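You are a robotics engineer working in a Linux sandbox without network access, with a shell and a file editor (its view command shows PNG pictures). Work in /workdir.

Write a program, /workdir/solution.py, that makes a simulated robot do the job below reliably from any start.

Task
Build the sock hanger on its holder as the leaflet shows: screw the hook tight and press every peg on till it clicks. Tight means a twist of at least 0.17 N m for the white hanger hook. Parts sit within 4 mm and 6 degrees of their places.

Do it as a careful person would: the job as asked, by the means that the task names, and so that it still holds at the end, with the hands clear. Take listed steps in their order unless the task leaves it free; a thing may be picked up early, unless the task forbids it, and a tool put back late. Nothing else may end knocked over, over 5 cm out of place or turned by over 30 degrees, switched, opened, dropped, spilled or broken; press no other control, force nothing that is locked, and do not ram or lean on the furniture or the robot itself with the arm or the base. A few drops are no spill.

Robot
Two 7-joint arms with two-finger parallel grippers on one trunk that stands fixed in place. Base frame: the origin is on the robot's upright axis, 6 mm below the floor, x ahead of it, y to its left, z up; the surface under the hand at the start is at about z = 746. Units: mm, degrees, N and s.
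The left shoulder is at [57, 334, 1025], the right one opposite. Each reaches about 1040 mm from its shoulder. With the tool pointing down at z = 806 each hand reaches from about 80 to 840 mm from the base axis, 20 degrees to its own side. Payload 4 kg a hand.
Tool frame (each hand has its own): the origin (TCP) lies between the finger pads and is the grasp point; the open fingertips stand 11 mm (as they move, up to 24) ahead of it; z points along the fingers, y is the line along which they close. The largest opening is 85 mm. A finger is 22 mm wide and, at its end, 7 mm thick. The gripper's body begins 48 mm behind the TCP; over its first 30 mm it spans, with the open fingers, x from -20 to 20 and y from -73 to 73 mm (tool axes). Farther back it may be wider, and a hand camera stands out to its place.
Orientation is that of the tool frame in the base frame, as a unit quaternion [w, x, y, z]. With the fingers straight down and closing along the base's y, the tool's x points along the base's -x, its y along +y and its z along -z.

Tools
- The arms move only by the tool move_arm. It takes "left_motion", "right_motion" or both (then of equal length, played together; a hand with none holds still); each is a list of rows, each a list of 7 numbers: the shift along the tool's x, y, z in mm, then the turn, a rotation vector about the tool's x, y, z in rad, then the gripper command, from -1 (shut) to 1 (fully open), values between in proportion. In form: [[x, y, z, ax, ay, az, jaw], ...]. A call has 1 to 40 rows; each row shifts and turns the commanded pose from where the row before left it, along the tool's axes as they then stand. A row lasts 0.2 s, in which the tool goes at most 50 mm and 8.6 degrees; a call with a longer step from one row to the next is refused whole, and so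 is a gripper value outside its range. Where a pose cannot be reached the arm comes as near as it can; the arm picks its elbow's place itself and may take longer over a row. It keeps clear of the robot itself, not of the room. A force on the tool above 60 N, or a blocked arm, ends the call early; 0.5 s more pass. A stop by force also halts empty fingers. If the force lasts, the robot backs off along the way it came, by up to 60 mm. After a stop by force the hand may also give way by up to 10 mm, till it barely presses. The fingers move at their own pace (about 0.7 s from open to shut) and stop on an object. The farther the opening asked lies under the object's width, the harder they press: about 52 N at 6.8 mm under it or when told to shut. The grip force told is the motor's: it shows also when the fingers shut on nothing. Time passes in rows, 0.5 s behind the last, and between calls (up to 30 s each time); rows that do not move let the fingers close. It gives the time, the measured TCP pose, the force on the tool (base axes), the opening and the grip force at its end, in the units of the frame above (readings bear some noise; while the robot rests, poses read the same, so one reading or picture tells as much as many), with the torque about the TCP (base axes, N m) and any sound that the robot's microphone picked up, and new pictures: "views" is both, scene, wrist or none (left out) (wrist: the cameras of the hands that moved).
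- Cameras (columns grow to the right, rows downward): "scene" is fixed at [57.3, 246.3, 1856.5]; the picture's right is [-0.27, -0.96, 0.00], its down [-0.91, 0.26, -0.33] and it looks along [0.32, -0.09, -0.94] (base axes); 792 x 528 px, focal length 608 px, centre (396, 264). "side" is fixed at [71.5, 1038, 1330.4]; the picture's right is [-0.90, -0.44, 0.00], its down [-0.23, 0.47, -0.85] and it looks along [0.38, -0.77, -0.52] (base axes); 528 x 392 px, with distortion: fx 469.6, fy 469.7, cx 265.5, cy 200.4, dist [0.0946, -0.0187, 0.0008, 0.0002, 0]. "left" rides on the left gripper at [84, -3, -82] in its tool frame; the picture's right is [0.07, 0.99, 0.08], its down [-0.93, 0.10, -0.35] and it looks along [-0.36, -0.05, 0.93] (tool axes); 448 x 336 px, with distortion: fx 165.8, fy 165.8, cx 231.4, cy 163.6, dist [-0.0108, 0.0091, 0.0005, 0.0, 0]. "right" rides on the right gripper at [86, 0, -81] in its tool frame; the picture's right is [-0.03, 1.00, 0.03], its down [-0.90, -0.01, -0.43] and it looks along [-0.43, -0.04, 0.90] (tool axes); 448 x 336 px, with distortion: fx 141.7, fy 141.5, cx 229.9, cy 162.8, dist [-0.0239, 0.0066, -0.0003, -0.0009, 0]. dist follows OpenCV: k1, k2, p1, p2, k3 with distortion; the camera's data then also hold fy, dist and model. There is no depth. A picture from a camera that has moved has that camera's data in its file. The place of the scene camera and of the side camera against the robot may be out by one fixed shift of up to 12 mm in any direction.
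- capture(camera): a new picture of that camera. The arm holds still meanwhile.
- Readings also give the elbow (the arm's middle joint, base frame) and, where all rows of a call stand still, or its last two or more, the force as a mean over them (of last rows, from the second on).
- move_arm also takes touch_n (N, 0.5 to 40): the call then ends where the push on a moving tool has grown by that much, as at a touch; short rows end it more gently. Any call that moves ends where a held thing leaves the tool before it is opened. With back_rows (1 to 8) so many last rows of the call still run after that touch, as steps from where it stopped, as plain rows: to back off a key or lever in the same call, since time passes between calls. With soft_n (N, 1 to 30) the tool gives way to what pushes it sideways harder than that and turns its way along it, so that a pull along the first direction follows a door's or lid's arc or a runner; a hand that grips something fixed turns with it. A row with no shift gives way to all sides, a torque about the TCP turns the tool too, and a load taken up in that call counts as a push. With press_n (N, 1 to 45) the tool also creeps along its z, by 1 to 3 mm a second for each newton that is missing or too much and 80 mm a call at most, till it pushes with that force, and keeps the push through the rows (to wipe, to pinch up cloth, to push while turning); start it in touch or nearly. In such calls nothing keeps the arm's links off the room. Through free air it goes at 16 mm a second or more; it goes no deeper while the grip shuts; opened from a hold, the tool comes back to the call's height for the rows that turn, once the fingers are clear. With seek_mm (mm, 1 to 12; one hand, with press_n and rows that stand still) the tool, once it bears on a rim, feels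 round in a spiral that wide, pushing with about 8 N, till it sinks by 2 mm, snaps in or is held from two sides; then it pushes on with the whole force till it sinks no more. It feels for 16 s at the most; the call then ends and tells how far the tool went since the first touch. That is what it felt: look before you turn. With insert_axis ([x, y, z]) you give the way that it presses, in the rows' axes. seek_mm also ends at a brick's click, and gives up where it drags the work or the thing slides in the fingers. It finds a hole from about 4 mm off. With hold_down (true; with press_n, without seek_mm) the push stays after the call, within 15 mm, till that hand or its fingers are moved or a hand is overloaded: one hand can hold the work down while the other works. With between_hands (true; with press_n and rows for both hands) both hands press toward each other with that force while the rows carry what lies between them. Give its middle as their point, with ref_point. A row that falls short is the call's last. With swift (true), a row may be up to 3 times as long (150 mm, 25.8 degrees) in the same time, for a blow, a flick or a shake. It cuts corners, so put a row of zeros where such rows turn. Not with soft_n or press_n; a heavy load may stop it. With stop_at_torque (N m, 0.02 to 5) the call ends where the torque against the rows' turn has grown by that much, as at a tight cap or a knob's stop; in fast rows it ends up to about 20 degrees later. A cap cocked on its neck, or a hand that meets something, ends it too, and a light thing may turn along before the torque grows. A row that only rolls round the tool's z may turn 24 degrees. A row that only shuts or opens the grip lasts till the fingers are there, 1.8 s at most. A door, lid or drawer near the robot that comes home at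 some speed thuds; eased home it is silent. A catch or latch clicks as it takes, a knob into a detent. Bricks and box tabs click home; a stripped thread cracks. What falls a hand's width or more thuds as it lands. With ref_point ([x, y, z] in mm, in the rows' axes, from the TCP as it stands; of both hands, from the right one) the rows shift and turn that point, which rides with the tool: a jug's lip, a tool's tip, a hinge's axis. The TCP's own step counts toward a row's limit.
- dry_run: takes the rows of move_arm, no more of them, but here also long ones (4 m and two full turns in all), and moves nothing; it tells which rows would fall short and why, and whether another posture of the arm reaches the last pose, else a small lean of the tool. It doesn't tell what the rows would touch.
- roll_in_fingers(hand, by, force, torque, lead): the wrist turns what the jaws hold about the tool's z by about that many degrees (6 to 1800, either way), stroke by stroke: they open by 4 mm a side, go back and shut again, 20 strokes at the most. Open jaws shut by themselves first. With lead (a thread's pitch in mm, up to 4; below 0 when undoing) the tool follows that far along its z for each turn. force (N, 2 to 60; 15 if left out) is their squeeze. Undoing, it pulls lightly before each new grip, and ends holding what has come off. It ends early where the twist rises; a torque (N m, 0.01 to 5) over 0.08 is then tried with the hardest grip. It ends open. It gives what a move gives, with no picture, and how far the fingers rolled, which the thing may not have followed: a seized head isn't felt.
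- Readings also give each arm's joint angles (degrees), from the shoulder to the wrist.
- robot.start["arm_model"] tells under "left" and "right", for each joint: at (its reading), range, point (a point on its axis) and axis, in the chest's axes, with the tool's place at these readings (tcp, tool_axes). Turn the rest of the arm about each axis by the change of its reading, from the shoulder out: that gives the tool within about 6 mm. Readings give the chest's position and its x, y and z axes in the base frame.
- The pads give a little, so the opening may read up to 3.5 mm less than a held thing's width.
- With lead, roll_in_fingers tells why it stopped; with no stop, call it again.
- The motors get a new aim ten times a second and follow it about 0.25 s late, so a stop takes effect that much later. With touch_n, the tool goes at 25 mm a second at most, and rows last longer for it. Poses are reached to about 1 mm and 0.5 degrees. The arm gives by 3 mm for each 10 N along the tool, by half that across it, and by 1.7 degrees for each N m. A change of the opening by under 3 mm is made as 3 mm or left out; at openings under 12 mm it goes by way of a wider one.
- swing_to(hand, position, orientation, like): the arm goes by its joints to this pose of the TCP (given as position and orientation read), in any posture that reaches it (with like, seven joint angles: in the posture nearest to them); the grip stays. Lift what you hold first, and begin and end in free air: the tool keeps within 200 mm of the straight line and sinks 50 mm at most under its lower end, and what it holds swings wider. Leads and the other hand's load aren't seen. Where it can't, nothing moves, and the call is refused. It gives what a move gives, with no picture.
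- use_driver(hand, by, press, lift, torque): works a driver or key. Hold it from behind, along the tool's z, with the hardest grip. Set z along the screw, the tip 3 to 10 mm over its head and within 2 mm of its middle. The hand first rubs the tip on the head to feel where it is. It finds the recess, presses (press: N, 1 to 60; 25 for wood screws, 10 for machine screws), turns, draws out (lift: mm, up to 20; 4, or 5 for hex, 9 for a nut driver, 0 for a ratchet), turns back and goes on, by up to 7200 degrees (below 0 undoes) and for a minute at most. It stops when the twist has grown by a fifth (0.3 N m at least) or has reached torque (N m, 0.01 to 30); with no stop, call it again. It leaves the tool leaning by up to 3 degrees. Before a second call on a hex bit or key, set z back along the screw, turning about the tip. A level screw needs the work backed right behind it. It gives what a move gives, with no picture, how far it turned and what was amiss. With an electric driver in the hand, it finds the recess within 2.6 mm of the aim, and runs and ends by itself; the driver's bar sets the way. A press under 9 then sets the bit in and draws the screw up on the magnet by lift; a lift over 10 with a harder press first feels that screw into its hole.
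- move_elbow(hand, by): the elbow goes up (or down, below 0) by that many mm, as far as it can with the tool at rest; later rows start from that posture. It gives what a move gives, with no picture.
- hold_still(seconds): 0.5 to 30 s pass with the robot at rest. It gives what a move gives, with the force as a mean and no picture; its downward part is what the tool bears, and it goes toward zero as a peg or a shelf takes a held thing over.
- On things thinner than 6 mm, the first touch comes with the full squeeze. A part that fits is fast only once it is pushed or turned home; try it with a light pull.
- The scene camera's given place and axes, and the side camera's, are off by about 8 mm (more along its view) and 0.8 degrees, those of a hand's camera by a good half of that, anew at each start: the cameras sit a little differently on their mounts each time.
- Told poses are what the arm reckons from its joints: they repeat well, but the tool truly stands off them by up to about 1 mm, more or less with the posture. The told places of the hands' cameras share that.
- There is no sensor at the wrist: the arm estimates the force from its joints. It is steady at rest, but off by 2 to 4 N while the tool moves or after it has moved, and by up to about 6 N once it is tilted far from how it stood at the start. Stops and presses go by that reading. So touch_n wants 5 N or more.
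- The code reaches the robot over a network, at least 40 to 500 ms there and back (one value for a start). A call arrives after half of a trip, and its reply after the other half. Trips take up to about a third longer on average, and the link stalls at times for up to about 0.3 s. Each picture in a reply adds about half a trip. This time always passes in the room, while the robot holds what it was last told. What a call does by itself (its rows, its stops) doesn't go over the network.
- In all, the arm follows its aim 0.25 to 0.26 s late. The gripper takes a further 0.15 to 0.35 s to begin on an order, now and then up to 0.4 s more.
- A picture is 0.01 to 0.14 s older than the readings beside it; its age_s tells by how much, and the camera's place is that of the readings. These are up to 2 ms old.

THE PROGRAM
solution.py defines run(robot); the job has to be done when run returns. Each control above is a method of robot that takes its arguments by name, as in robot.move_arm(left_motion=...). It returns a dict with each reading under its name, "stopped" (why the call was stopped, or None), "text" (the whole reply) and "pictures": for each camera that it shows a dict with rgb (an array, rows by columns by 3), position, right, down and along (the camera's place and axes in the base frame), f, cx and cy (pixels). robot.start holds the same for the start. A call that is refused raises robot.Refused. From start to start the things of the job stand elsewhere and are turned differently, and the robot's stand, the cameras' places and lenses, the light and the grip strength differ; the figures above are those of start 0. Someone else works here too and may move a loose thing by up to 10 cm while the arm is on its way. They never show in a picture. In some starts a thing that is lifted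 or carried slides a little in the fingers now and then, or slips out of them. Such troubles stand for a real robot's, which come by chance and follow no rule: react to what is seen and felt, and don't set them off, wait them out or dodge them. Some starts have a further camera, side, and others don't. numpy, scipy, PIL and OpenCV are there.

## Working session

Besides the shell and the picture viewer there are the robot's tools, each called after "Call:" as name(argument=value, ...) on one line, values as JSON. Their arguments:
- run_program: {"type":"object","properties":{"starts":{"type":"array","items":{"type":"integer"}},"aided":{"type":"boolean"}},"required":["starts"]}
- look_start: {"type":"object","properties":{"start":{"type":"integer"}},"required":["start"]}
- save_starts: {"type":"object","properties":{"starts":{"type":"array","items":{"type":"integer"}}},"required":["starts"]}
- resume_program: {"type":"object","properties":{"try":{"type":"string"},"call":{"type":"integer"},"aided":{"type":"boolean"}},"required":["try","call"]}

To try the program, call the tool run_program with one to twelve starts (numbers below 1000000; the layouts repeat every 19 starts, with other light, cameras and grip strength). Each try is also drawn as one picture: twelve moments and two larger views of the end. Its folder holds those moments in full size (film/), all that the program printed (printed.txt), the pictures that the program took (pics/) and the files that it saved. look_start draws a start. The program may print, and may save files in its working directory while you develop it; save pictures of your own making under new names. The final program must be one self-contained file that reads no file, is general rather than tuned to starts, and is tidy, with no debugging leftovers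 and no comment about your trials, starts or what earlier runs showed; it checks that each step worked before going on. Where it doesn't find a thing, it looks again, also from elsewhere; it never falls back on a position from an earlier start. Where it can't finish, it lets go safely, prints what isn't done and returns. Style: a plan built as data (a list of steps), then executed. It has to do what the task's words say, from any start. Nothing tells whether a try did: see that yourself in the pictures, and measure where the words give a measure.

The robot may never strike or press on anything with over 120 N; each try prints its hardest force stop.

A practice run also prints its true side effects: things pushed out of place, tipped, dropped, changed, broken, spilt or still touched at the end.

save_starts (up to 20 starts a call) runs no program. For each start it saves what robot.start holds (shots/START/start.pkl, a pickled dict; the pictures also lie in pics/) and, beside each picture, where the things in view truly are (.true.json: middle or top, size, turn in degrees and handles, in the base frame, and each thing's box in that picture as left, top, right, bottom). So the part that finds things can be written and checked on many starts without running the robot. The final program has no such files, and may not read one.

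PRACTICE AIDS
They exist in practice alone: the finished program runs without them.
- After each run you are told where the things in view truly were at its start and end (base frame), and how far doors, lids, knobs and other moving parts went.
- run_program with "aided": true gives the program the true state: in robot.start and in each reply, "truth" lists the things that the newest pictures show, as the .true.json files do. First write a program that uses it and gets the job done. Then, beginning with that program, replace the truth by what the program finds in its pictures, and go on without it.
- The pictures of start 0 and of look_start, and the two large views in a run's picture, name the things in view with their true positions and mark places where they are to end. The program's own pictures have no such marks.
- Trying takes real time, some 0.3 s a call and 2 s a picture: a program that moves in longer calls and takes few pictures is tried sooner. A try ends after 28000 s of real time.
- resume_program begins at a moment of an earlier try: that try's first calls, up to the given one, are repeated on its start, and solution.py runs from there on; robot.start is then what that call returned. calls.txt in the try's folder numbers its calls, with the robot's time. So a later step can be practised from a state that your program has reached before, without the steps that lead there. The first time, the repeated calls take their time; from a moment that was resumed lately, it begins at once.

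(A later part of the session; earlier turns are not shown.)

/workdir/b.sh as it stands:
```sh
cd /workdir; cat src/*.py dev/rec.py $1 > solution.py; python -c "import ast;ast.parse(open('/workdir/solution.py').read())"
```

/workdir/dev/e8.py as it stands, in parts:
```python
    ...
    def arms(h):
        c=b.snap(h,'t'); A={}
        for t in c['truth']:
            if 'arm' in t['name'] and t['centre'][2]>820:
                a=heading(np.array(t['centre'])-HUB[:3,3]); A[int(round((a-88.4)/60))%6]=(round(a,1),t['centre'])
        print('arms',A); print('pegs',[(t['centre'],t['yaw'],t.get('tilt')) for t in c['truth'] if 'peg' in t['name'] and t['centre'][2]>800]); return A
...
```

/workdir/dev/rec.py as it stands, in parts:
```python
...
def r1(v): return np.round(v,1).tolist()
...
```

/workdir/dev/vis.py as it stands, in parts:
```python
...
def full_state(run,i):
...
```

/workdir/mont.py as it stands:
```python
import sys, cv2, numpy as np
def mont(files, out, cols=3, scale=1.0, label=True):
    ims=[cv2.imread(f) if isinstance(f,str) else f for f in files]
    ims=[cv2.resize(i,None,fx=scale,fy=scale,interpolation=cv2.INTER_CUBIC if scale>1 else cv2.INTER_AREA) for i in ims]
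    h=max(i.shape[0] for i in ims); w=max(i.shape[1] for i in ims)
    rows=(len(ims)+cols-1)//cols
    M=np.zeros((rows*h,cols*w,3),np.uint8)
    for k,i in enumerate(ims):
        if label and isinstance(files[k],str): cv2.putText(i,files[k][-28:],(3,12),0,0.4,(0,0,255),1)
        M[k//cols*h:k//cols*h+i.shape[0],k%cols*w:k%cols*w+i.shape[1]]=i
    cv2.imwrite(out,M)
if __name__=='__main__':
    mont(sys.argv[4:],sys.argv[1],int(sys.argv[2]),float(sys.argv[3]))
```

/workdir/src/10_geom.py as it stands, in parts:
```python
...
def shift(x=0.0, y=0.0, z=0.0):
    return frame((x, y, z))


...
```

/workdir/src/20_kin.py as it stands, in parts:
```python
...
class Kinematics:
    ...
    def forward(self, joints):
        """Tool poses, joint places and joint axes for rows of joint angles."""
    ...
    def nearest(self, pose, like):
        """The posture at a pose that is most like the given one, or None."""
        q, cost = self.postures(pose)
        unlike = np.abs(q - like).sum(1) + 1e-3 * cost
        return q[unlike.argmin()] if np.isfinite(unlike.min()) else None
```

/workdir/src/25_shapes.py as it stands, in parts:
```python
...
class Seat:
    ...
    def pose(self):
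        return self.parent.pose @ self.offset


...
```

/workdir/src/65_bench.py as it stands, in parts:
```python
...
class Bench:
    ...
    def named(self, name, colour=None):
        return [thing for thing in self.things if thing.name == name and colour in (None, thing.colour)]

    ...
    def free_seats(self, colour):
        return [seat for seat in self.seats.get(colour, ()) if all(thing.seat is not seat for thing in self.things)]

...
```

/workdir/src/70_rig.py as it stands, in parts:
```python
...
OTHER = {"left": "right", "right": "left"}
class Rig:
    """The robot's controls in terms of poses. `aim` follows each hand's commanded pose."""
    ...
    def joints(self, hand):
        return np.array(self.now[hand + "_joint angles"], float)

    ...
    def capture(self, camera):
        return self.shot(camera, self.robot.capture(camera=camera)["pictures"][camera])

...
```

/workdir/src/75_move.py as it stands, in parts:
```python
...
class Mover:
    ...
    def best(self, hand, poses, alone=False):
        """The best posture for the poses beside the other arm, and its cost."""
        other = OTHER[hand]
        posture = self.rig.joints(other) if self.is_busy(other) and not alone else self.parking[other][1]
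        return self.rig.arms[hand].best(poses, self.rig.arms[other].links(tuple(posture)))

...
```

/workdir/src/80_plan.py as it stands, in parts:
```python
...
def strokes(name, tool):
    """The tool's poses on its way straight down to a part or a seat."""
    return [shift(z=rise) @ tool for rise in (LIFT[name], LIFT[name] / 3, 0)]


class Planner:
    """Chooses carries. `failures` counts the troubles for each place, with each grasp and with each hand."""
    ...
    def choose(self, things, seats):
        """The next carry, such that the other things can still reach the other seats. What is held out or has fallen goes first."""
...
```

```bash
cd /workdir && cat src/60_find.py src/20_kin.py dev/vis.py tmp/x2.py dev/rec.py
```

```text
# ---------------------------------------------------------------- finding and measuring things

def strength_at(colour, points, views):
    """The colour's mean strength at each point over the views that show it."""
    strength, count = np.sum([seen(shot, colour, points, screen) for shot, screen in views], 0)
    return (strength + 0.2) / (count + 0.5)


def seeds_of(colour, level, cell, views, vacant):
    """Vacant places on a level at which the views agree on the colour."""
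    seeds = []
    for shot, screen in views:
        rows, columns = np.nonzero((shot.paint(colour) > 0.5) & (screen < level))
        spots = shot.on_level(np.c_[columns, rows], level)
        seeds.append(spots[np.linalg.norm(spots - shot.pose[:3, 3], axis=1) < 4 * shot.focal[0]])
    seeds = vacant(thinned(np.vstack(seeds), cell))
    return seeds[strength_at(colour, seeds, views) > 0.45] if len(seeds) else seeds


def guesses(shape, colour, rest, views, vacant):
    """Poses, best first, of a shape resting as given at which its colour is seen within it and not round it."""
    core, skin = apply(rest, shape.core), apply(rest, shape.skin)
    halo = (skin[:, None] + circle(7, 0, 8)).reshape(-1, 3)
    halo = scattered(halo[cKDTree(skin[:, :2]).query(halo[:, :2])[0] > 6], len(core))
    seeds = seeds_of(colour, core[0, 2], np.clip(-0.6 * shape.distance(shape.core[:1])[0], 2.5, 5), views, vacant)
    turns = spin(Z, np.arange(0, 360, 4))
    seed, way = (index.ravel() for index in np.indices((len(seeds), len(turns))))
    faults = np.zeros(len(seed))
    for number, (inner, outer) in enumerate(zip(core[1:] - core[0], halo - core[0])):
        if not len(seed):
            return
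        within, beside = (strength_at(colour, seeds[seed] + (turns @ offset)[way], views) for offset in (inner, outer))
        faults += 1 - within + 0.7 * beside
        keep = np.argsort(faults)[:min((faults < 1.4 + 0.72 * number).sum(), 100000 // (number + 1))]
        seed, way, faults = seed[keep], way[keep], faults[keep]
    middles = seeds[seed] + (turns @ (apply(rest, shape.middle) - core[0]))[way]
    while len(seed):
        yield frame(seeds[seed[0]], turns[way[0]]) @ shift(*-core[0]) @ rest
        keep = (np.linalg.norm(middles - middles[0], axis=1) > 0.4 * shape.radius) | (np.abs(wrap(4 * (way - way[0]))) > 40)
        seed, way, middles = seed[keep], way[keep], middles[keep]


def blobs(colour, levels, cell, views, vacant):
    """Clouds of places at which two or more views agree on the colour, the largest first."""
    points = np.vstack([seeds_of(colour, level, cell, views, vacant) for level in levels])
    if len(points):
        strength, count = np.sum([seen(shot, colour, points, screen) for shot, screen in views], 0)
        points = points[strength > 0.45 + 0.55 * count]
    if len(points):
        tree = cKDTree(points)
        labels = connected_components(tree.sparse_distance_matrix(tree, 3 * cell, output_type="coo_matrix"))[1]
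        yield from (points[labels == label] for label, size in Counter(labels).most_common() if size > 4)


def poses_along(shape, cloud):
    """Poses of a long shape that lies along a cloud of points, either way round and on any side."""
    if cloud is None:
        return []
    own, found = (frame(points.mean(0), axes * np.linalg.det(axes)) for points in (shape.bulk, cloud)
                  for axes in [np.linalg.eigh(np.cov(points.T))[1]])
    return [found @ turn(roll * Z) @ turn(flip * X) @ inverse(own) for flip in (0, 180) for roll in range(0, 360, 45)]


def closest(views, thing, count):
    """The views that show most of a thing."""
    def worth(view):
        shot, screen = view
        sharpness = shot.focal[0] / np.linalg.norm(shot.local(thing.middle))
        return seen(shot, thing.colour, apply(thing.pose, thing.shape.core), screen)[1].mean() ** 2 * sharpness

    return [view for view in sorted(views, key=worth, reverse=True)[:count] if worth(view) > 0.01]


def refine(thing, views, spreads, reaches, pivot=None):
    """A thing's pose fitted to the views, turning about the pivot's axes, and the share of its outline that fits."""
    if not views:
        return thing.pose, 0.0
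    pivot = shift(*thing.middle) if pivot is None else pivot

    def place(values):
        return pivot @ nudge(values) @ inverse(pivot) @ thing.pose

    values, share = adjust(lambda shot, pose: [(*outline(shot, placed(pose, thing.shape.solids)), thing.colour)],
                           place, spreads, views, reaches)
    return place(values), share


def filled(thing, views):
    """The share of a thing's visible bulk that shows its colour."""
    bulk = thing.shape.bulk
    return share_of(thing.colour, apply(thing.pose, bulk[::len(bulk) // 400 | 1]), views) if views else 0.0


def rating(thing, views, spreads, reaches):
    """Fit a supposed thing to the views, and tell from 0 to 1 how surely it is there."""
    views = closest(views, thing, 4)
    thing.pose, share = refine(thing, views, spreads, reaches, upright(thing.middle, thing.heading))
    return np.sqrt(share * filled(thing, views))
# ---------------------------------------------------------------- the arm's joints

def spin(axis, degrees):
    """Rotation matrices about one axis for many angles."""
    k = np.cross(np.eye(3), axis)
    a = np.radians(degrees)[:, None, None]
    return np.eye(3) + np.sin(a) * k + (1 - np.cos(a)) * (k @ k)


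def links(tools, joints):
    """For rows of tool poses and joint places: points along the arm, the last two in the gripper's body and camera."""
    ends = [joints[:, 1], joints[:, 3], joints[:, 5], (tools @ [0, 0, -95, 1])[:, :3]]
    along = [a + share * (b - a) for a, b in zip(ends, ends[1:]) for share in (0.25, 0.5, 0.75, 1)]
    return np.stack(along + [(tools @ [65, 0, -100, 1])[:, :3]], 1)


def spacing(own, other):
    """How near each row of links comes to the other arm's."""
    return np.linalg.norm(own[:, :, None] - other, axis=3).min((1, 2), initial=1e3)


NO_LINKS, ARM_ROOM = np.empty((0, 3)), 155.0


class Kinematics:
    """One arm as shoulder, elbow and wrist; the elbow's swivel is the free choice."""

    SWIVELS = np.arange(-60.0, 61.0, 10.0)

    def __init__(self, model, chest):
        self.axes = unit(np.array(model["axis"]) @ chest[:3, :3].T)
        self.points = apply(chest, model["point"])
        self.tool = chest @ frame(model["tcp"], np.array(model["tool_axes"]).T)
        self.low, self.high = np.array(model["range"]).T
        tools, points, axes = self.forward(-np.array([model["at"]]))
        self.tool, self.points, self.axes = tools[0], points[0], axes[0]
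        self.signs = np.sign(self.axes.sum(1))
        self.shoulder = np.r_[self.points[0, :2], self.points[1, 2]]
        self.upper, self.fore = np.diff(self.points[[1, 3, 5], 2])
        self.hand = self.tool[2, 3] - self.points[5, 2]
        self.rightmost = -np.inf

    def forward(self, joints):
        """Tool poses, joint places and joint axes for rows of joint angles."""
        rot, at = np.tile(np.eye(3), (len(joints), 1, 1)), np.zeros((len(joints), 3))
        points, axes = [], []
        for axis, point, angles in zip(self.axes, self.points, np.transpose(joints)):
            points.append(rot @ point + at)
            axes.append(rot @ axis)
            rot = rot @ spin(axis, angles)
            at = points[-1] - rot @ point
        poses = np.tile(np.eye(4), (len(joints), 1, 1))
        poses[:, :3, :3], poses[:, :3, 3] = rot, at
        return poses @ self.tool, np.stack(points, 1), np.stack(axes, 1)

    @lru_cache(maxsize=16)
    def links(self, posture):
        return links(*self.forward(np.array([posture]))[:2])[0]

    def _solve(self, wrists, axes):
        span = np.linalg.norm(wrists, axis=1)
        cos_bend = (span ** 2 - self.upper ** 2 - self.fore ** 2) / (2 * self.upper * self.fore)
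        bend = np.arccos(np.clip(cos_bend, -1, 1))
        lean = np.arctan2(self.fore * np.sin(bend), self.upper + self.fore * np.cos(bend))[:, None]
        line = unit(wrists)
        side = unit(np.cross(Z, line))
        swivel = np.radians(self.SWIVELS)[:, None]
        upper = np.cos(lean) * line + np.sin(lean) * (np.cos(swivel) * np.cross(line, side) + np.sin(swivel) * side)
        back = np.where((upper[:, :2] * line[:, :2]).sum(1) < 0, -1.0, 1.0)
        q = np.zeros((len(wrists), 7))
        q[:, 0] = heading((back[:, None] * upper).T)
        q[:, 1] = back * np.degrees(np.arccos(np.clip(upper[:, 2], -1, 1)))
        rot = spin(Z, q[:, 0]) @ spin(Y, q[:, 1])
        q[:, 2] = heading(np.einsum("nji,nj->in", rot, wrists))
        q[:, 3] = np.degrees(bend)
        rot = rot @ spin(Z, q[:, 2]) @ spin(Y, q[:, 3])
        rest = rot.transpose(0, 2, 1) @ axes @ self.tool[:3, :3].T
        over = np.where(rest[:, 0, 2] < -0.5 * np.abs(rest[:, 1, 2]), -1.0, 1.0)
        q[:, 4] = heading((over[:, None] * rest[:, :, 2]).T)
        q[:, 5] = over * np.degrees(np.arccos(np.clip(rest[:, 2, 2], -1, 1)))
        rest = (spin(Z, q[:, 4]) @ spin(Y, q[:, 5])).transpose(0, 2, 1) @ rest
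        q[:, 6] = heading(rest[:, :, 0].T)
        return q * self.signs

    def postures(self, pose, beside=NO_LINKS):
        """Joint angles for each swivel, and how awkward each is beside the other arm's links (inf: out of reach)."""
        wrist = pose[:3, 3] - self.hand * pose[:3, 2] - self.shoulder
        q = self._solve(np.tile(wrist, (len(self.SWIVELS), 1)), pose[:3, :3])
        tools, joints, _ = self.forward(q)
        q = self._solve(wrist + pose[:3, 3] - tools[:, :3, 3], pose[:3, :3])
        room, aside = np.minimum(q - self.low, self.high - q).min(1), spacing(links(tools, joints), beside) - ARM_ROOM
        cost = ((self.SWIVELS / 40) ** 2 + np.maximum(0, 14 - room) / 8 + np.maximum(0, 35 - q[:, 3]) / 8
                + np.maximum(0, 20 - np.abs(q[:, 5])) / 15 + np.maximum(0, 90 - aside) / 70)
        possible = (room > 3) & (q[:, 3] > 16) & (aside > 0) & (joints[:, 3:, 1].min(1) > self.rightmost)
        return q, np.where(possible, cost, np.inf)

    def best(self, poses, beside=NO_LINKS):
        """The posture at the first pose from which all the poses are reached best, and its cost."""
        first, total = self.postures(poses[0], beside)
        before = first
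        for pose in poses[1:]:
            if not np.isfinite(total).any():
                break
            q, cost = self.postures(pose, beside)
            total = np.maximum(total, np.where(np.abs(q - before)[:, 4:].max(1) < 110, cost, np.inf))
            before = q
        return first[np.argmin(total)], total.min()

    def nearest(self, pose, like):
        """The posture at a pose that is most like the given one, or None."""
        q, cost = self.postures(pose)
        unlike = np.abs(q - like).sum(1) + 1e-3 * cost
        return q[unlike.argmin()] if np.isfinite(unlike.min()) else None


import sys,pickle,glob,time,json
sys.path[:0]=['/workdir','/workdir/dev']
from mont import mont
for _f in sorted(glob.glob('/workdir/src/*.py')): exec(compile(open(_f).read(),_f,'exec'))
np.set_printoptions(suppress=True,precision=2,linewidth=170)
def pose_of(r,h):
    q=r[h+'_orientation']; return frame(r[h+'_position'],Rotation.from_quat([*q[1:],q[0]]).as_matrix())
def overlay(shot,uvs,size=560,box=None,pad=12):
    allp=np.vstack([u for u in uvs if len(u)]) if box is None else np.array(box,float)
    allp=np.clip(allp,0,shot.size-1)
    lo=allp.min(0)-pad; hi=allp.max(0)+pad; w=(hi-lo).max(); lo=(lo+hi)/2-w/2; s=size/w
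    M=np.array([[s,0,-lo[0]*s],[0,s,-lo[1]*s]])
    m=cv2.warpAffine(np.clip(shot.rgb,0,255).astype(np.uint8)[...,::-1],M,(size,size),flags=cv2.INTER_CUBIC)
    for uv,col in zip(uvs,[(0,0,255),(255,0,0),(0,255,0),(255,0,255)]*9):
        for u in uv: cv2.circle(m,tuple(int(x) for x in np.round((u-lo)*s*4)),4,col,-1,cv2.LINE_AA,2)
    return m
def show(ims,cols=3): mont(ims,'/workdir/tmp/a.png',cols,1.0)
class _R: pass
def records(run):
    f=open((glob.glob(f'/workdir/runs/{run}/log.pks')+glob.glob(f'/workdir/runs/{run}*/log.pks'))[0],'rb'); L=[]
    while True:
        try: L.append(pickle.load(f))
        except EOFError: return L
def shots_of(run,usefix=True):
    L=records(run); r=_R(); r.start=L[0]['read']; rig=Rig(r); S=[]
    for c in L:
        rig.now=c['read']
        if usefix: rig.fix[c['hand']]=c['fix']
        s=rig.shot(c['hand'],c); s.tag=c['tag']; s.rec=c; S.append(s)
    return rig,S
def pic(s,i=''):
    m=np.clip(s.rgb,0,255).astype(np.uint8)[...,::-1].copy(); cv2.putText(m,f'{i} {s.tag}',(3,12),0,0.45,(0,0,255),1); return m
def calibrated(run):
    rig,S=shots_of(run); cal=pickle.load(open(f'/workdir/runs/{run}/cal.pkl','rb'))
    for s in S:
        if s.name in cal: s.pose=s.told@cal[s.name][2]
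    return rig,S,cal['left'][0],(cal['left'][1]+cal['right'][1])/2
def tri(obs):
    A=np.zeros((3,3)); b=np.zeros(3)
    for s,uv in obs:
        d=s.rays(np.array(uv,float)); M=np.eye(3)-np.outer(d,d); A+=M; b+=M@s.pose[:3,3]
    return np.linalg.solve(A,b)
RUNS=[r.split('/')[-2] for r in sorted(glob.glob('/workdir/runs/*/cal.pkl'))]
def best_shots(S,p,n):
    ok=[s for s in S if s.name in HANDS and s.shows(s.project(p),15) and lookup(heights(s,s.robot),s.project(p))==0]
    return sorted(ok,key=lambda s:np.linalg.norm(s.local(p)))[:n]
def around(s,p,r,size,uvs=()):
    u=s.project(p); w=r*s.focal[0]/s.local(p)[2]; return overlay(s,list(uvs),size=size,box=[u-w,u+w],pad=0)
def sub(f,a,b,n=1):
    s=open(f).read(); assert a in s,(f,a); open(f,'w').write(s.replace(a,b) if n==0 else s.replace(a,b,n))
def bench_at(s):
    c=s.rec; b=Bench.__new__(Bench); b.kit=Kit(c['scale']); b.things=[]
    for n,col,p,seat in c['things']:
        sh={'holder':b.kit.stand,'leaflet':Shape([box(0,1,0,1,0,1)])}.get(n) or getattr(b.kit,n); t=Thing(n,sh,col,p); t.seat=seat or None; b.things.append(t)
    b.stand,b.hub,b.leaflet=b.things[:3]; b.table=b.stand.pose[2,3]+c['scale']*Kit.TABLE; b.load=None; b.leads=[]; b.used=[t.middle for t in b.things[3:]]; b.seats={}
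    for h,(i,held) in c['loads'].items():
        b.load=b.things[i]; b.load.pose=(s.tool if h==s.name else pose_of(c['read'],h))@held
    return b
def drawn(s,i='',k=1.0,paint=None):
    m=np.clip(s.rgb,0,255).astype(np.uint8)[...,::-1].copy()
    b=bench_at(s) if 'things' in s.rec else None
    if paint:
        if b: b.views([s])
        m=(np.dstack([s.paint(paint)]*3)*255).astype(np.uint8)
    k*=448/m.shape[1]; m=cv2.resize(m,None,fx=k,fy=k,interpolation=cv2.INTER_CUBIC)
    for t in (b.things[3:] if b else []):
        try: P,N=in_sight(s,*outline(s,t.solids),b.views([s],t)[0][1])
        except Exception: continue
        for u in s.project(P)[::3]: cv2.circle(m,tuple(int(x) for x in (u+.5)*k),0 if k<1.3 else 1,(0,0,255),-1)
    cv2.putText(m,f'{i} {s.tag}',(3,12),0,0.45,(0,0,255),1); return m
def state(run,i=-1):
    rig,S=shots_of(run); s=S[i]; b=bench_at(s); rig.now=s.rec['read']; rig.aim={h:rig.pose(h) for h in HANDS}
    H=[x for x in S if x.tag=='look' and 'things' not in x.rec]
    for x in H: x.pose=x.told@rig.fix[x.name]
    b.leaflet,b.face=find_leaflet(H,b.stand.pose[:3,3],b.table); b.things[2]=b.leaflet
    return rig,S,b,Mover(rig,b)
def full_state(run,i):
    rig,S,b,m=state(run,i); b.used=[t.middle for t in bench_at([s for s in S if 'things' in s.rec][0]).things[3:]]
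    b.seats={"teal":[Seat(b.hub,b.kit.arm_seat(k)) for k in range(6)],"plastic":[Seat(b.hub,upright(8.5*b.kit.scale*Z,y)) for y in range(0,360,20)]}
    cols=peg_colours([s for s in S if s.tag=='look' and 'things' not in s.rec],b.face)
    for kind in('arm','hook','peg'):
        if kind=='peg' and all(a.seat for a in b.named('arm')):
            for pin,c in enumerate(cols): b.seats[c]=[Seat(a,b.kit.peg_seat(pin)) for a in b.named('arm')]
        for t in b.named(kind):
            if t.seat: t.seat=min(b.free_seats(t.colour),key=lambda s:sum(apart(s.pose,t.pose))); t.seat.clicked=kind=='peg'
    return rig,S,b,m
_place=Fitter.place; RNG=np.random.default_rng(SEED if 'SEED' in globals() else 1)
def place_(self,c):
    if JOB.attempt: return _place(self,c)
    rig,h=self.rig,c.hand; goal=strokes(c.thing.name,self.tool_for(h,c.seat.pose))[0]
    for _ in range(9):
        u=RNG.uniform(0,1.15); p=between(rig.aim[h],goal,min(u,1)); p[2,3]=goal[2,3] if u>1 else max(p[2,3],self.bench.table+RNG.uniform(200,330))
        if self.mover.space(c.thing).room(c.thing.shape,p@self.mover.loads[h][1])>15 and self.mover.best(h,[p])[1]<3: break
    self.mover.approach(h,p); rig.grip(h,45); rig.stay(h,6); rig.grip(h,SHUT); rig.capture(h)
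    raise Trouble(f'FORCED DROP {u:.2f}')
Fitter.place=place_


import pickle, sys, time, traceback
_out=sys.stdout
sys.stdout=open('out.txt','w',buffering=1)
LOG=[]; TRUTH=[]
def r1(v): return np.round(v,1).tolist()
def six(a,b): d=inverse(a)@b; return r1(np.r_[d[:3,3],turn_of(d)])
_note=Rig._note; NC=[0]
def note_(self,r): NC[0]+=1; _note(self,r)
Rig._note=note_
def capture_(self,camera):
    NC[0]+=1; r=self.robot.capture(camera=camera); TRUTH[:]=r.get('truth') or []
    return self.shot(camera,r['pictures'][camera])
Rig.capture=capture_
def terr(th):
    c=[t for t in TRUTH if th.name in t['name']]
    if not c: return ''
    t=min(c,key=lambda t:np.linalg.norm(t['centre']-th.middle)); return f"true{r1(th.pose[:3,:3].T@(t['centre']-th.middle))} {wrap(t['yaw']-heading(th.pose[:3,0])):.0f} t{t.get('tilt','')}"
_shot=Rig.shot
def shot_(self,camera,picture):
    J=getattr(self,'job',None)
    c=dict(picture); c.update(hand=camera,tag=sys._getframe(2).f_code.co_name,fix=self.fix[camera],truth=list(TRUTH),read={k:v for k,v in self.now.items() if k not in('pictures','text')})
    if J and J.fitter: c.update(things=[(t.name,t.colour,t.pose,t.seat is not None) for t in J.bench.things],scale=J.bench.kit.scale,loads={h:(J.bench.things.index(l[0]),l[1]) for h,l in J.mover.loads.items() if l[0] in J.bench.things})
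    with open('log.pks','ab') as f: pickle.dump(c,f)
    print(f'  pic {len(LOG)} {c["tag"]}'); LOG.append(0)
    return _shot(self,camera,picture)
Rig.shot=shot_
_swing=Rig.swing
def swing_(self,hand,pose,q):
    q0=self.joints(hand); t0=self.now['clock']; r=_swing(self,hand,pose,q); L=self.now
    print(f'  {t0:.0f}-{L["clock"]:.0f} swing {hand[0]} {np.round(pose[:3,3]).astype(int)} by {np.abs(q-q0).max():.0f} dq {np.abs(q-self.joints(hand)).max():.0f} err {apart(self.pose(hand),pose)[0]:.1f} gap {self.gap(hand)}',np.round(q).astype(int).tolist(),r or '',*[l for l in L['text'].split('\n') if l.startswith('heard')]); return r
Rig.swing=swing_
_move=Rig.move
def move_(self,hand,poses,*a,**k):
    r=_move(self,hand,poses,*a,**k); L=self.now
    print(f'  {L["clock"]:.0f} move {hand[0]} {np.round(poses[-1][:3,3]).astype(int)} err {r1(self.pose(hand)[:3,3]-poses[-1][:3,3])} {apart(self.pose(hand),poses[-1])[1]:.1f} F{L[hand+"_ft_force"]} Tz {L[hand+"_ft_torque"][2]} gap {self.gap(hand)}',*[f'{x}={y}' for x,y in k.items() if x not in('step','rest','angle','insert_axis')],(r or '')[:44],*[l for l in L['text'].split('\n') if l.startswith('heard')]); return r
Rig.move=move_
_adjust=adjust; ADJ=[]
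def adjust(*a,**k):
    v,q=_adjust(*a,**k); ADJ.append((v,q)); return v,q
def watch(cls,name,tell):
    f=getattr(cls,name)
    def g(self,*a,**k):
        ADJ.clear(); r=None
        try:
            r=f(self,*a,**k); return r
        finally:
            try: print(' >',name,tell(self,r,*a),*[f'{r1(v)} q{q:.2f}' for v,q in ADJ[:3] if name not in('take_stock','choose','search_round')])
            except Exception as e: print(' >',name,'?',repr(e))
    setattr(cls,name,g)
watch(Fitter,'confirm',lambda s,r,t,h:terr(t))
watch(Fitter,'sight_load',lambda s,r,h:(setattr(s.mover.loads[h][0],'pose',r.tool@s.mover.loads[h][1]),terr(s.mover.loads[h][0]))[1])
watch(Fitter,'sight',lambda s,r,t,shots:f'skew {s.bench.skew(t):.1f} {terr(t)}' if t.name=='arm' else '')
watch(Fitter,'lower',lambda s,r,c,seat:f'{r} {six(seat,s.load_pose(c.hand))}')
watch(Fitter,'check',lambda s,r,t,shots:f'{terr(t)}')
watch(Fitter,'press',lambda s,r,h,most:f'{most} {s.rig.clicked()} {r1(r)}')
def tell(r): return f'{r.hand} at {r1(r.thing.middle)} to {r1(r.seat.pose[:3,3])} {r.seat.parent.name} tilt {angle_between((r.seat.pose@r.grasp.pose)[:3,2],-Z):.0f} w {r.grasp.width:.0f}'
watch(Planner,'choose',lambda s,r,*a:tell(r))
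watch(Planner,'hold',lambda s,r,*a:tell(r))
watch(Fitter,'twist',lambda s,r,*a:f'{r[0]:.0f} {r[1]:.2f}')
watch(Bench,'search_round',lambda s,r,*a:f'{r1(a[0])} {s.missing()} {s.things[-1].name} {terr(s.things[-1])} {s.things[-1].seat is not None}')
watch(Bench,'take_stock',lambda s,r,*a:s.missing())
_init=Job.__init__
def init_(self,robot): _init(self,robot); self.rig.job=self; globals()['JOB']=self
Job.__init__=init_
def _step(s):
    def do(job,*a): print('STEP',s.what,job.attempt,f'cpu {time.process_time():.0f} call {NC[0]}'); return getattr(Job,s.do.__name__)(job,*a)
    return s._replace(do=do)
PLAN=[_step(s) for s in PLAN]
_run=run
def run(robot):
    try: _run(robot)
    except Exception: print('CRASH',traceback.format_exc()[-900:].replace('\n',' | '))
    for l in open('out.txt'):
        if l[:4] in('Coul','Not ','CRAS','The '): _out.write(l[:900 if l[1]=='R' else 130].rstrip()+'\n')
```

```bash
cd /workdir; ls runs | tail -20; grep -n "no way there" -B6 -A3 runs/024_start26/out.txt | cut -c1-220 | head -50
```

```text
017_start25
017_start26
017_start28
017_start29
017_start30
018_start28
019_start28
020_start28
021_start20
021_start22
021_start28
022_start20
023_start28
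024_start23
024_start25
024_start26
024_start29
024_start36
025_start29
026_start29
199- > confirm true[-0.4, -0.0, 0.3] 172 t94 [0.7, -0.2, -0.0, -0.0, 0.0, -0.0] q0.99
200-  333 move l [387 216 804] err [0.5, 0.4, -0.0] 0.3 F[1.4, -0.2, 0.3] Tz 0.05 gap 23.7 touch_n=9 
201-  334 move l [387 216 804] err [0.0, 0.0, 0.0] 0.0 F[1.4, -0.1, 0.4] Tz 0.05 gap 8.1 
202-  335 move l [387 216 829] err [0.6, 0.1, 0.7] 0.2 F[1.2, -0.9, 0.1] Tz -0.15 gap 8.1 
203-  336 move l [387 216 854] err [-0.7, 0.0, 0.6] 0.2 F[1.1, -0.6, -0.2] Tz -0.18 gap 8.1 
204-  338 move l [386 216 925] err [0.4, 0.3, 0.5] 0.1 F[1.8, 0.3, -1.0] Tz -0.12 gap 8.1 
205:Could not set the hook on the hub yet: it found no way there; nothing moved
206-  339 move l [387 216 975] err [-0.2, 0.1, -0.9] 0.1 F[1.2, 0.4, -1.0] Tz -0.12 gap 8.1 
207-  339-341 swing l [387 217 854] by 19 dq 1 err 0.5 gap 8.1 [45, 31, 38, 112, -23, 55, -160] 
208-  348 move l [387 217 799] err [1.7, -0.1, 4.8] 0.3 F[1.3, 0.0, 0.6] Tz -0.01 gap 8.1 touch_n=6 stopped in row 29 (left hand): the force on 
```

```bash
cd /workdir && grep -n "no way there" -B5 runs/026_start29/out.txt | cut -c1-220 | head -60; grep -n "swing_to" runs/026_start29/calls.txt | tail -30 | cut -c1-330
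```

```text
126-  1148 move r [ 586 -136  772] err [0.4, 0.2, -0.0] 0.5 F[-1.8, 1.9, -1.1] Tz -0.33 gap 29.9 touch_n=11 
127-  1150 move r [ 587 -136  772] err [0.0, 0.0, 0.2] 0.0 F[-1.8, 1.9, -0.9] Tz -0.33 gap 14.3 
128-  1154 move r [ 594 -136  830] err [0.1, 0.2, 0.2] 0.4 F[-0.9, 1.4, -1.4] Tz -0.22 gap 14.3 touch_n=11 
129-  1156 move r [ 594 -136 1075] err [-0.7, -0.4, -0.3] 0.1 F[-1.0, 2.3, -0.4] Tz -0.15 gap 14.3 
130-  1156-1162 swing r [ 490  -80 1012] by 94 dq 1 err 0.7 gap 14.3 [56, 44, 0, 73, 46, 96, -63] 
131:Could not press on inner peg 2 yet: it found no way there; nothing moved
--
241-  1455 move r [ 428 -139  774] err [0.6, 0.3, 0.3] 0.2 F[-1.4, 1.6, -0.6] Tz -0.23 gap 33.7 touch_n=11 
242-  1456 move r [ 428 -139  774] err [-0.1, 0.3, 0.7] 0.1 F[-0.9, 2.6, 1.7] Tz -0.29 gap 14.3 
243-  1462 move r [ 412 -123  864] err [-0.3, -0.1, -0.5] 0.2 F[-1.6, 0.1, -1.5] Tz -0.14 gap 14.3 touch_n=11 
244-  1463 move r [ 411 -123 1003] err [-0.2, -0.7, 0.7] 0.1 F[-2.2, 2.3, -1.9] Tz -0.21 gap 14.3 
245-  1463-1467 swing r [ 472 -123  985] by 56 dq 1 err 0.7 gap 14.3 [84, 46, 24, 116, 72, 70, 22] 
246:Could not press on inner peg 3 yet: it found no way there; nothing moved
608:608 1666.2 s swing_to
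609:609 1668.6 s swing_to
611:611 1671.5 s swing_to
613:613 1673.9 s swing_to
615:615 1676.9 s swing_to
618:618 1687.7 s swing_to
620:620 1690.8 s swing_to
622:622 1704.1 s swing_to
624:624 1706.9 s swing_to
628:628 1726.2 s swing_to
631:631 1731.7 s swing_to
633:633 1739.1 s swing_to
634:634 1746.3 s swing_to
636:636 1750.4 s swing_to
641:641 1761.3 s swing_to
643:643 1764.3 s swing_to
645:645 1766.0 s swing_to
647:647 1768.9 s swing_to
650:650 1774.5 s swing_to
651:651 1777.0 s swing_to
653:653 1779.9 s swing_to
655:655 1781.7 s swing_to
657:657 1784.6 s swing_to
660:660 1788.5 s swing_to
661:661 1795.1 s swing_to
663:663 1798.5 s swing_to
665:665 1804.9 s swing_to
666:666 1811.1 s swing_to
668:668 1813.6 s swing_to
672:672 1828.4 s swing_to
```

```bash
cd /workdir && sed -n 190,232p runs/024_start26/out.txt | cut -c1-200; cat > tmp/m1.py <<'E'
exec(open('/workdir/dev/vis.py').read())
import re
L=open('/workdir/runs/024_start26/out.txt').read().split('\n')
n=[int(l.split()[1]) for l in L[:199] if l.startswith('  pic')][-1]
rig,S,b,m=full_state('024_start26',n)
p=Planner(m); m.parked={'right'}
c=p.choose(b.named('hook'),b.free_seats('plastic'))
arm=rig.arms[c.hand]
q0=rig.joints(c.hand); print(q0, arm.low, arm.high)
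up=shift(z=121)@c.thing.pose@c.grasp.pose; q0=arm.nearest(up,q0)
goal=strokes('hook',c.seat.pose@c.grasp.pose); q1,_=m.best(c.hand,goal)
print(q0,q1)
P,J,_=arm.forward(np.linspace(q0,q1,13))
print(P[:,:3,3],J[:,3],J[:,5])
E
OMP_NUM_THREADS=1 python tmp/m1.py
```

```text
  pic 41 place
 > check true[0.8, -0.9, -0.5] 0 t0 [-0.2, 0.2, -0.2, -0.4, 0.4, -0.3] q1.00
STEP set the hook on the hub 0 cpu 45 call 139
 > choose left at [357.1, 223.4, 770.7] to [415.2, 29.3, 859.3] hub tilt 84 w 8
  313 move l [466  57 902] err [-0.2, 0.8, -0.1] 0.0 F[1.3, -0.5, 0.0] Tz -0.18 gap 23.7 
  313 move l [466  58 937] err [-0.3, 0.1, -0.0] 0.0 F[1.7, -0.5, -0.9] Tz 0.08 gap 23.7 
  313-328 swing l [386 216 919] by 278 dq 1 err 0.3 gap 23.7 [50, 25, 45, 108, -19, 66, -163] 
  330 move l [386 216 849] err [-0.1, 1.3, -0.1] 0.4 F[1.9, 0.1, 0.0] Tz 0.04 gap 23.7 
  pic 42 hover
 > confirm true[-0.4, -0.0, 0.3] 172 t94 [0.7, -0.2, -0.0, -0.0, 0.0, -0.0] q0.99
  333 move l [387 216 804] err [0.5, 0.4, -0.0] 0.3 F[1.4, -0.2, 0.3] Tz 0.05 gap 23.7 touch_n=9 
  334 move l [387 216 804] err [0.0, 0.0, 0.0] 0.0 F[1.4, -0.1, 0.4] Tz 0.05 gap 8.1 
  335 move l [387 216 829] err [0.6, 0.1, 0.7] 0.2 F[1.2, -0.9, 0.1] Tz -0.15 gap 8.1 
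  336 move l [387 216 854] err [-0.7, 0.0, 0.6] 0.2 F[1.1, -0.6, -0.2] Tz -0.18 gap 8.1 
  338 move l [386 216 925] err [0.4, 0.3, 0.5] 0.1 F[1.8, 0.3, -1.0] Tz -0.12 gap 8.1 
Could not set the hook on the hub yet: it found no way there; nothing moved
  339 move l [387 216 975] err [-0.2, 0.1, -0.9] 0.1 F[1.2, 0.4, -1.0] Tz -0.12 gap 8.1 
  339-341 swing l [387 217 854] by 19 dq 1 err 0.5 gap 8.1 [45, 31, 38, 112, -23, 55, -160] 
  348 move l [387 217 799] err [1.7, -0.1, 4.8] 0.3 F[1.3, 0.0, 0.6] Tz -0.01 gap 8.1 touch_n=6 stopped in row 29 (left hand): the force on 
 > lower True [-0.3, 0.5, 1.5, 0.0, 0.3, 0.2]
  349 move l [389 216 804] err [0.1, 0.0, 0.0] 0.0 F[1.4, 0.0, 0.4] Tz 0.01 gap 24.4 
  351 move l [389 216 849] err [-0.4, 0.2, -0.1] 0.1 F[1.0, 0.0, -1.1] Tz -0.23 gap 24.4 
  353 move l [389 216 894] err [-0.6, 0.1, 0.5] 0.1 F[2.0, 0.4, -0.8] Tz -0.14 gap 24.4 
STEP set the hook on the hub 1 cpu 48 call 155
  355 move l [389 217 894] err [-0.4, 0.1, 0.3] 0.1 F[2.0, 0.4, -0.8] Tz -0.13 gap 85.0 
  355-371 swing l [412 320 877] by 315 dq 2 err 0.4 gap 85.0 [-19, 38, 0, 99, -25, 74, 153] 
  pic 43 look
  371-377 swing l [331 284 909] by 86 dq 1 err 0.3 gap 85.0 [-53, 12, -46, 132, -17, 39, 65] 
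  pic 44 look
  377-388 swing l [254 146 923] by 212 dq 1 err 0.5 gap 85.0 [82, 17, 0, 129, 39, 60, -145] 
  pic 45 look
  388-405 swing l [318 146 931] by 310 dq 5 err 0.5 gap 85.0 [63, 18, 0, 120, 34, 60, 165] 
  406 move l [318 146 896] err [-0.0, 0.3, 0.2] 0.2 F[-0.2, -0.5, 0.3] Tz 0.1 gap 85.0 
  pic 46 look
 > search_round [359.3, 223.2, 770.6] [] hook true[0.7, 0.4, 0.6] -180 t94 False
 > choose left at [360.4, 227.0, 770.8] to [415.2, 29.3, 859.3] hub tilt 84 w 8
  419 move l [318 146 896] err [0.3, 0.2, 0.4] 0.3 F[-0.1, -0.9, 1.9] Tz 0.04 gap 24.1 
  419-436 swing l [391 226 883] by 316 dq 2 err 0.5 gap 24.1 [6, 27, 0, 108, -14, 60, -157] 
  437 move l [391 226 848] err [0.2, -0.1, 0.6] 0.2 F[1.3, -0.3, -0.6] Tz -0.16 gap 24.1 
  pic 47 hover
 > confirm true[0.6, 0.4, 0.5] -179 t94 [0.1, -0.1, -0.1, 0.3, 0.1, -0.1] q0.98
  440 move l [391 225 803] err [0.4, 0.3, -0.4] 0.3 F[1.9, -0.6, 0.7] Tz -0.03 gap 24.1 touch_n=9 
  442 move l [392 226 803] err [0.0, 0.0, 0.1] 0.0 F[1.8, -0.6, 0.6] Tz -0.03 gap 8.1 
[  47.1   32.9   41.9  112.9  -25.3   55.5 -156.9] [-175. -126. -175.    2. -175. -117. -175.] [175. 126. 175. 145. 175. 117. 175.]
[  51.     24.92   45.76  107.19  -18.23   66.78 -163.  ] [ -2.47  50.32   0.    99.79 -66.27  96.29 -27.3 ]
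[[386.28 216.15 925.49]
 [376.49 201.11 914.35]
 [367.85 185.07 905.33]
 [360.77 168.21 898.87]
 [355.71 150.8  895.33]
 [353.11 133.25 895.01]
 [353.41 116.06 898.13]
 [356.99  99.88 904.81]
 [364.11  85.43 915.09]
 [374.92  73.58 928.88]
 [389.4   65.23 945.98]
 [407.33  61.31 966.09]
 [428.27  62.74 988.78]] [[ 179.77  193.6  1404.51]
 [ 199.16  193.23 1397.7 ]
 [ 219.09  195.31 1390.4 ]
 [ 239.27  199.9  1382.63]
 [ 259.4   207.05 1374.41]
 [ 279.17  216.76 1365.74]
 [ 298.28  228.99 1356.63]
 [ 316.43  243.68 1347.11]
 [ 333.34  260.73 1337.17]
 [ 348.72  279.99 1326.83]
 [ 362.32  301.31 1316.1 ]
 [ 373.9   324.49 1305.  ]
 [ 383.23  349.31 1293.54]] [[ 441.06  205.56 1229.92]
 [ 453.78  210.24 1213.9 ]
 [ 466.23  216.64 1197.08]
 [ 478.17  224.7  1179.62]
 [ 489.41  234.32 1161.68]
 [ 499.77  245.36 1143.43]
 [ 509.1   257.69 1125.05]
 [ 517.31  271.13 1106.7 ]
 [ 524.33  285.52 1088.55]
 [ 530.1   300.7  1070.75]
 [ 534.65  316.51 1053.47]
 [ 537.99  332.81 1036.85]
 [ 540.17  349.5  1021.01]]
```

```bash
cd /workdir && cat dev/res.py; cat > tmp/x3.py <<'E'

_sw2=Rig.swing
def sw2(self,hand,pose,q):
    try: return _sw2(self,hand,pose,q)
    except self.robot.Refused as e:
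        q0=self.joints(hand); arm=self.arms[hand]
        print('REFUSED',str(e),r1(q0),r1(q),r1(pose[:3,3]),r1(pose[:3,2]),r1(pose[:3,0]),'other',r1(self.joints(OTHER[hand])))
        print(r1(arm.forward(np.linspace(q0,q,9))[0][:,:3,3]))
        lo=0
        for u in (0.9,0.75,0.5,0.25,1,0.9,0.75,0.5,1):
            if u<=lo: continue
            qq=q0+(q-q0)*u
            try: _sw2(self,hand,arm.forward(qq[None])[0][0],qq); lo=u; print('ok',u)
            except self.robot.Refused as e: print('no',u,str(e))
        self.capture('scene')
        raise SystemError
Rig.swing=sw2
E
python dev/res.py 024_start26 'set the hook on the hub' tmp/x3.py
```

```text
# res.py run 'step text' [extra.py] : builds solution.py that resumes at the beginning of that step; prints the call number
exec(open('/workdir/dev/vis.py').read())
import re,base64,os
run,what=sys.argv[1:3]; txt=open(f'/workdir/runs/{run}/out.txt').read(); head=txt[:txt.index('STEP '+what)]
npic=len(re.findall(r'^  pic ',head,re.M)); t=int(re.findall(r'^  (?:\d+-)?(\d+) ',head,re.M)[-1])
calls=[l.split() for l in open(f'/workdir/runs/{run}/calls.txt')]
n=[int(c[0]) for c in calls if c[3]!='capture' and abs(float(c[1])-t)<=.51][0]
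m=re.search(r'call (\d+)',txt[len(head):].split('\n')[0])
if m: n=int(m[1])
elif n<len(calls) and calls[n][3]=='capture': n+=1
rig,S,b,mv=state(run,min(npic,len(records(run))-1))
st=dict(scale=b.kit.scale,things=[(t.name,t.colour,t.pose,bool(t.seat)) for t in b.things],leaf=b.leaflet.shape.solids,face=b.face,fix=rig.fix,mounts={h:[rig.mount(h)] for h in HANDS},
  colours=peg_colours([s for s in S if s.tag=='look' and 'things' not in s.rec],b.face),used=[t.middle for t in bench_at([s for s in S if 'things' in s.rec][0]).things[3:]])
stub=f'''
import base64
ST=pickle.loads(base64.b64decode({base64.b64encode(pickle.dumps(st))!r}))
def init2(self,robot):
    init_(self,robot); rig=self.rig; rig.fix=ST['fix']; rig.mounts=ST['mounts']; self.colours=ST['colours']
    rig.opening={{h:rig.gap(h) for h in HANDS}}
    globals()['find_leaflet']=lambda *a:(Thing('leaflet',Shape(ST['leaf'],1,10),'white',ST['things'][2][2]),ST['face'])
    b=self.bench=Bench(ST['things'][0][2],ST['scale'],[]); b.used=ST['used']
    for kind in ('rack','arm','hook','peg'):
        if kind=='peg' and all(a.seat for a in b.named('arm')):
            for pin,c in enumerate(self.colours): b.seats[c]=[Seat(a,b.kit.peg_seat(pin)) for a in b.named('arm')]
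        for n,c,p,s in ST['things'][3:]:
            if n==kind:
                t=Thing(n,getattr(b.kit,n),c,p); b.things.append(t)
                if s: t.seat=min(b.free_seats(c),key=lambda s:sum(apart(s.pose,p))); t.seat.clicked=n=='peg'
    m=self.mover=Mover(rig,b); self.planner=Planner(m); self.fitter=Fitter(self.planner)
    m.parked={{h for h in HANDS if apart(rig.pose(h),m.parking[h][0])[0]<30}}
Job.__init__=init2
PLAN=PLAN[[s.what for s in PLAN].index({what!r}):]
'''
open('/workdir/tmp/stub.py','w').write(stub+(open(sys.argv[3]).read() if len(sys.argv)>3 else ''))
os.system('sh /workdir/b.sh tmp/stub.py'); print('call',n,calls[n-1])
call 139 ['139', '309.0', 's', 'capture']
```

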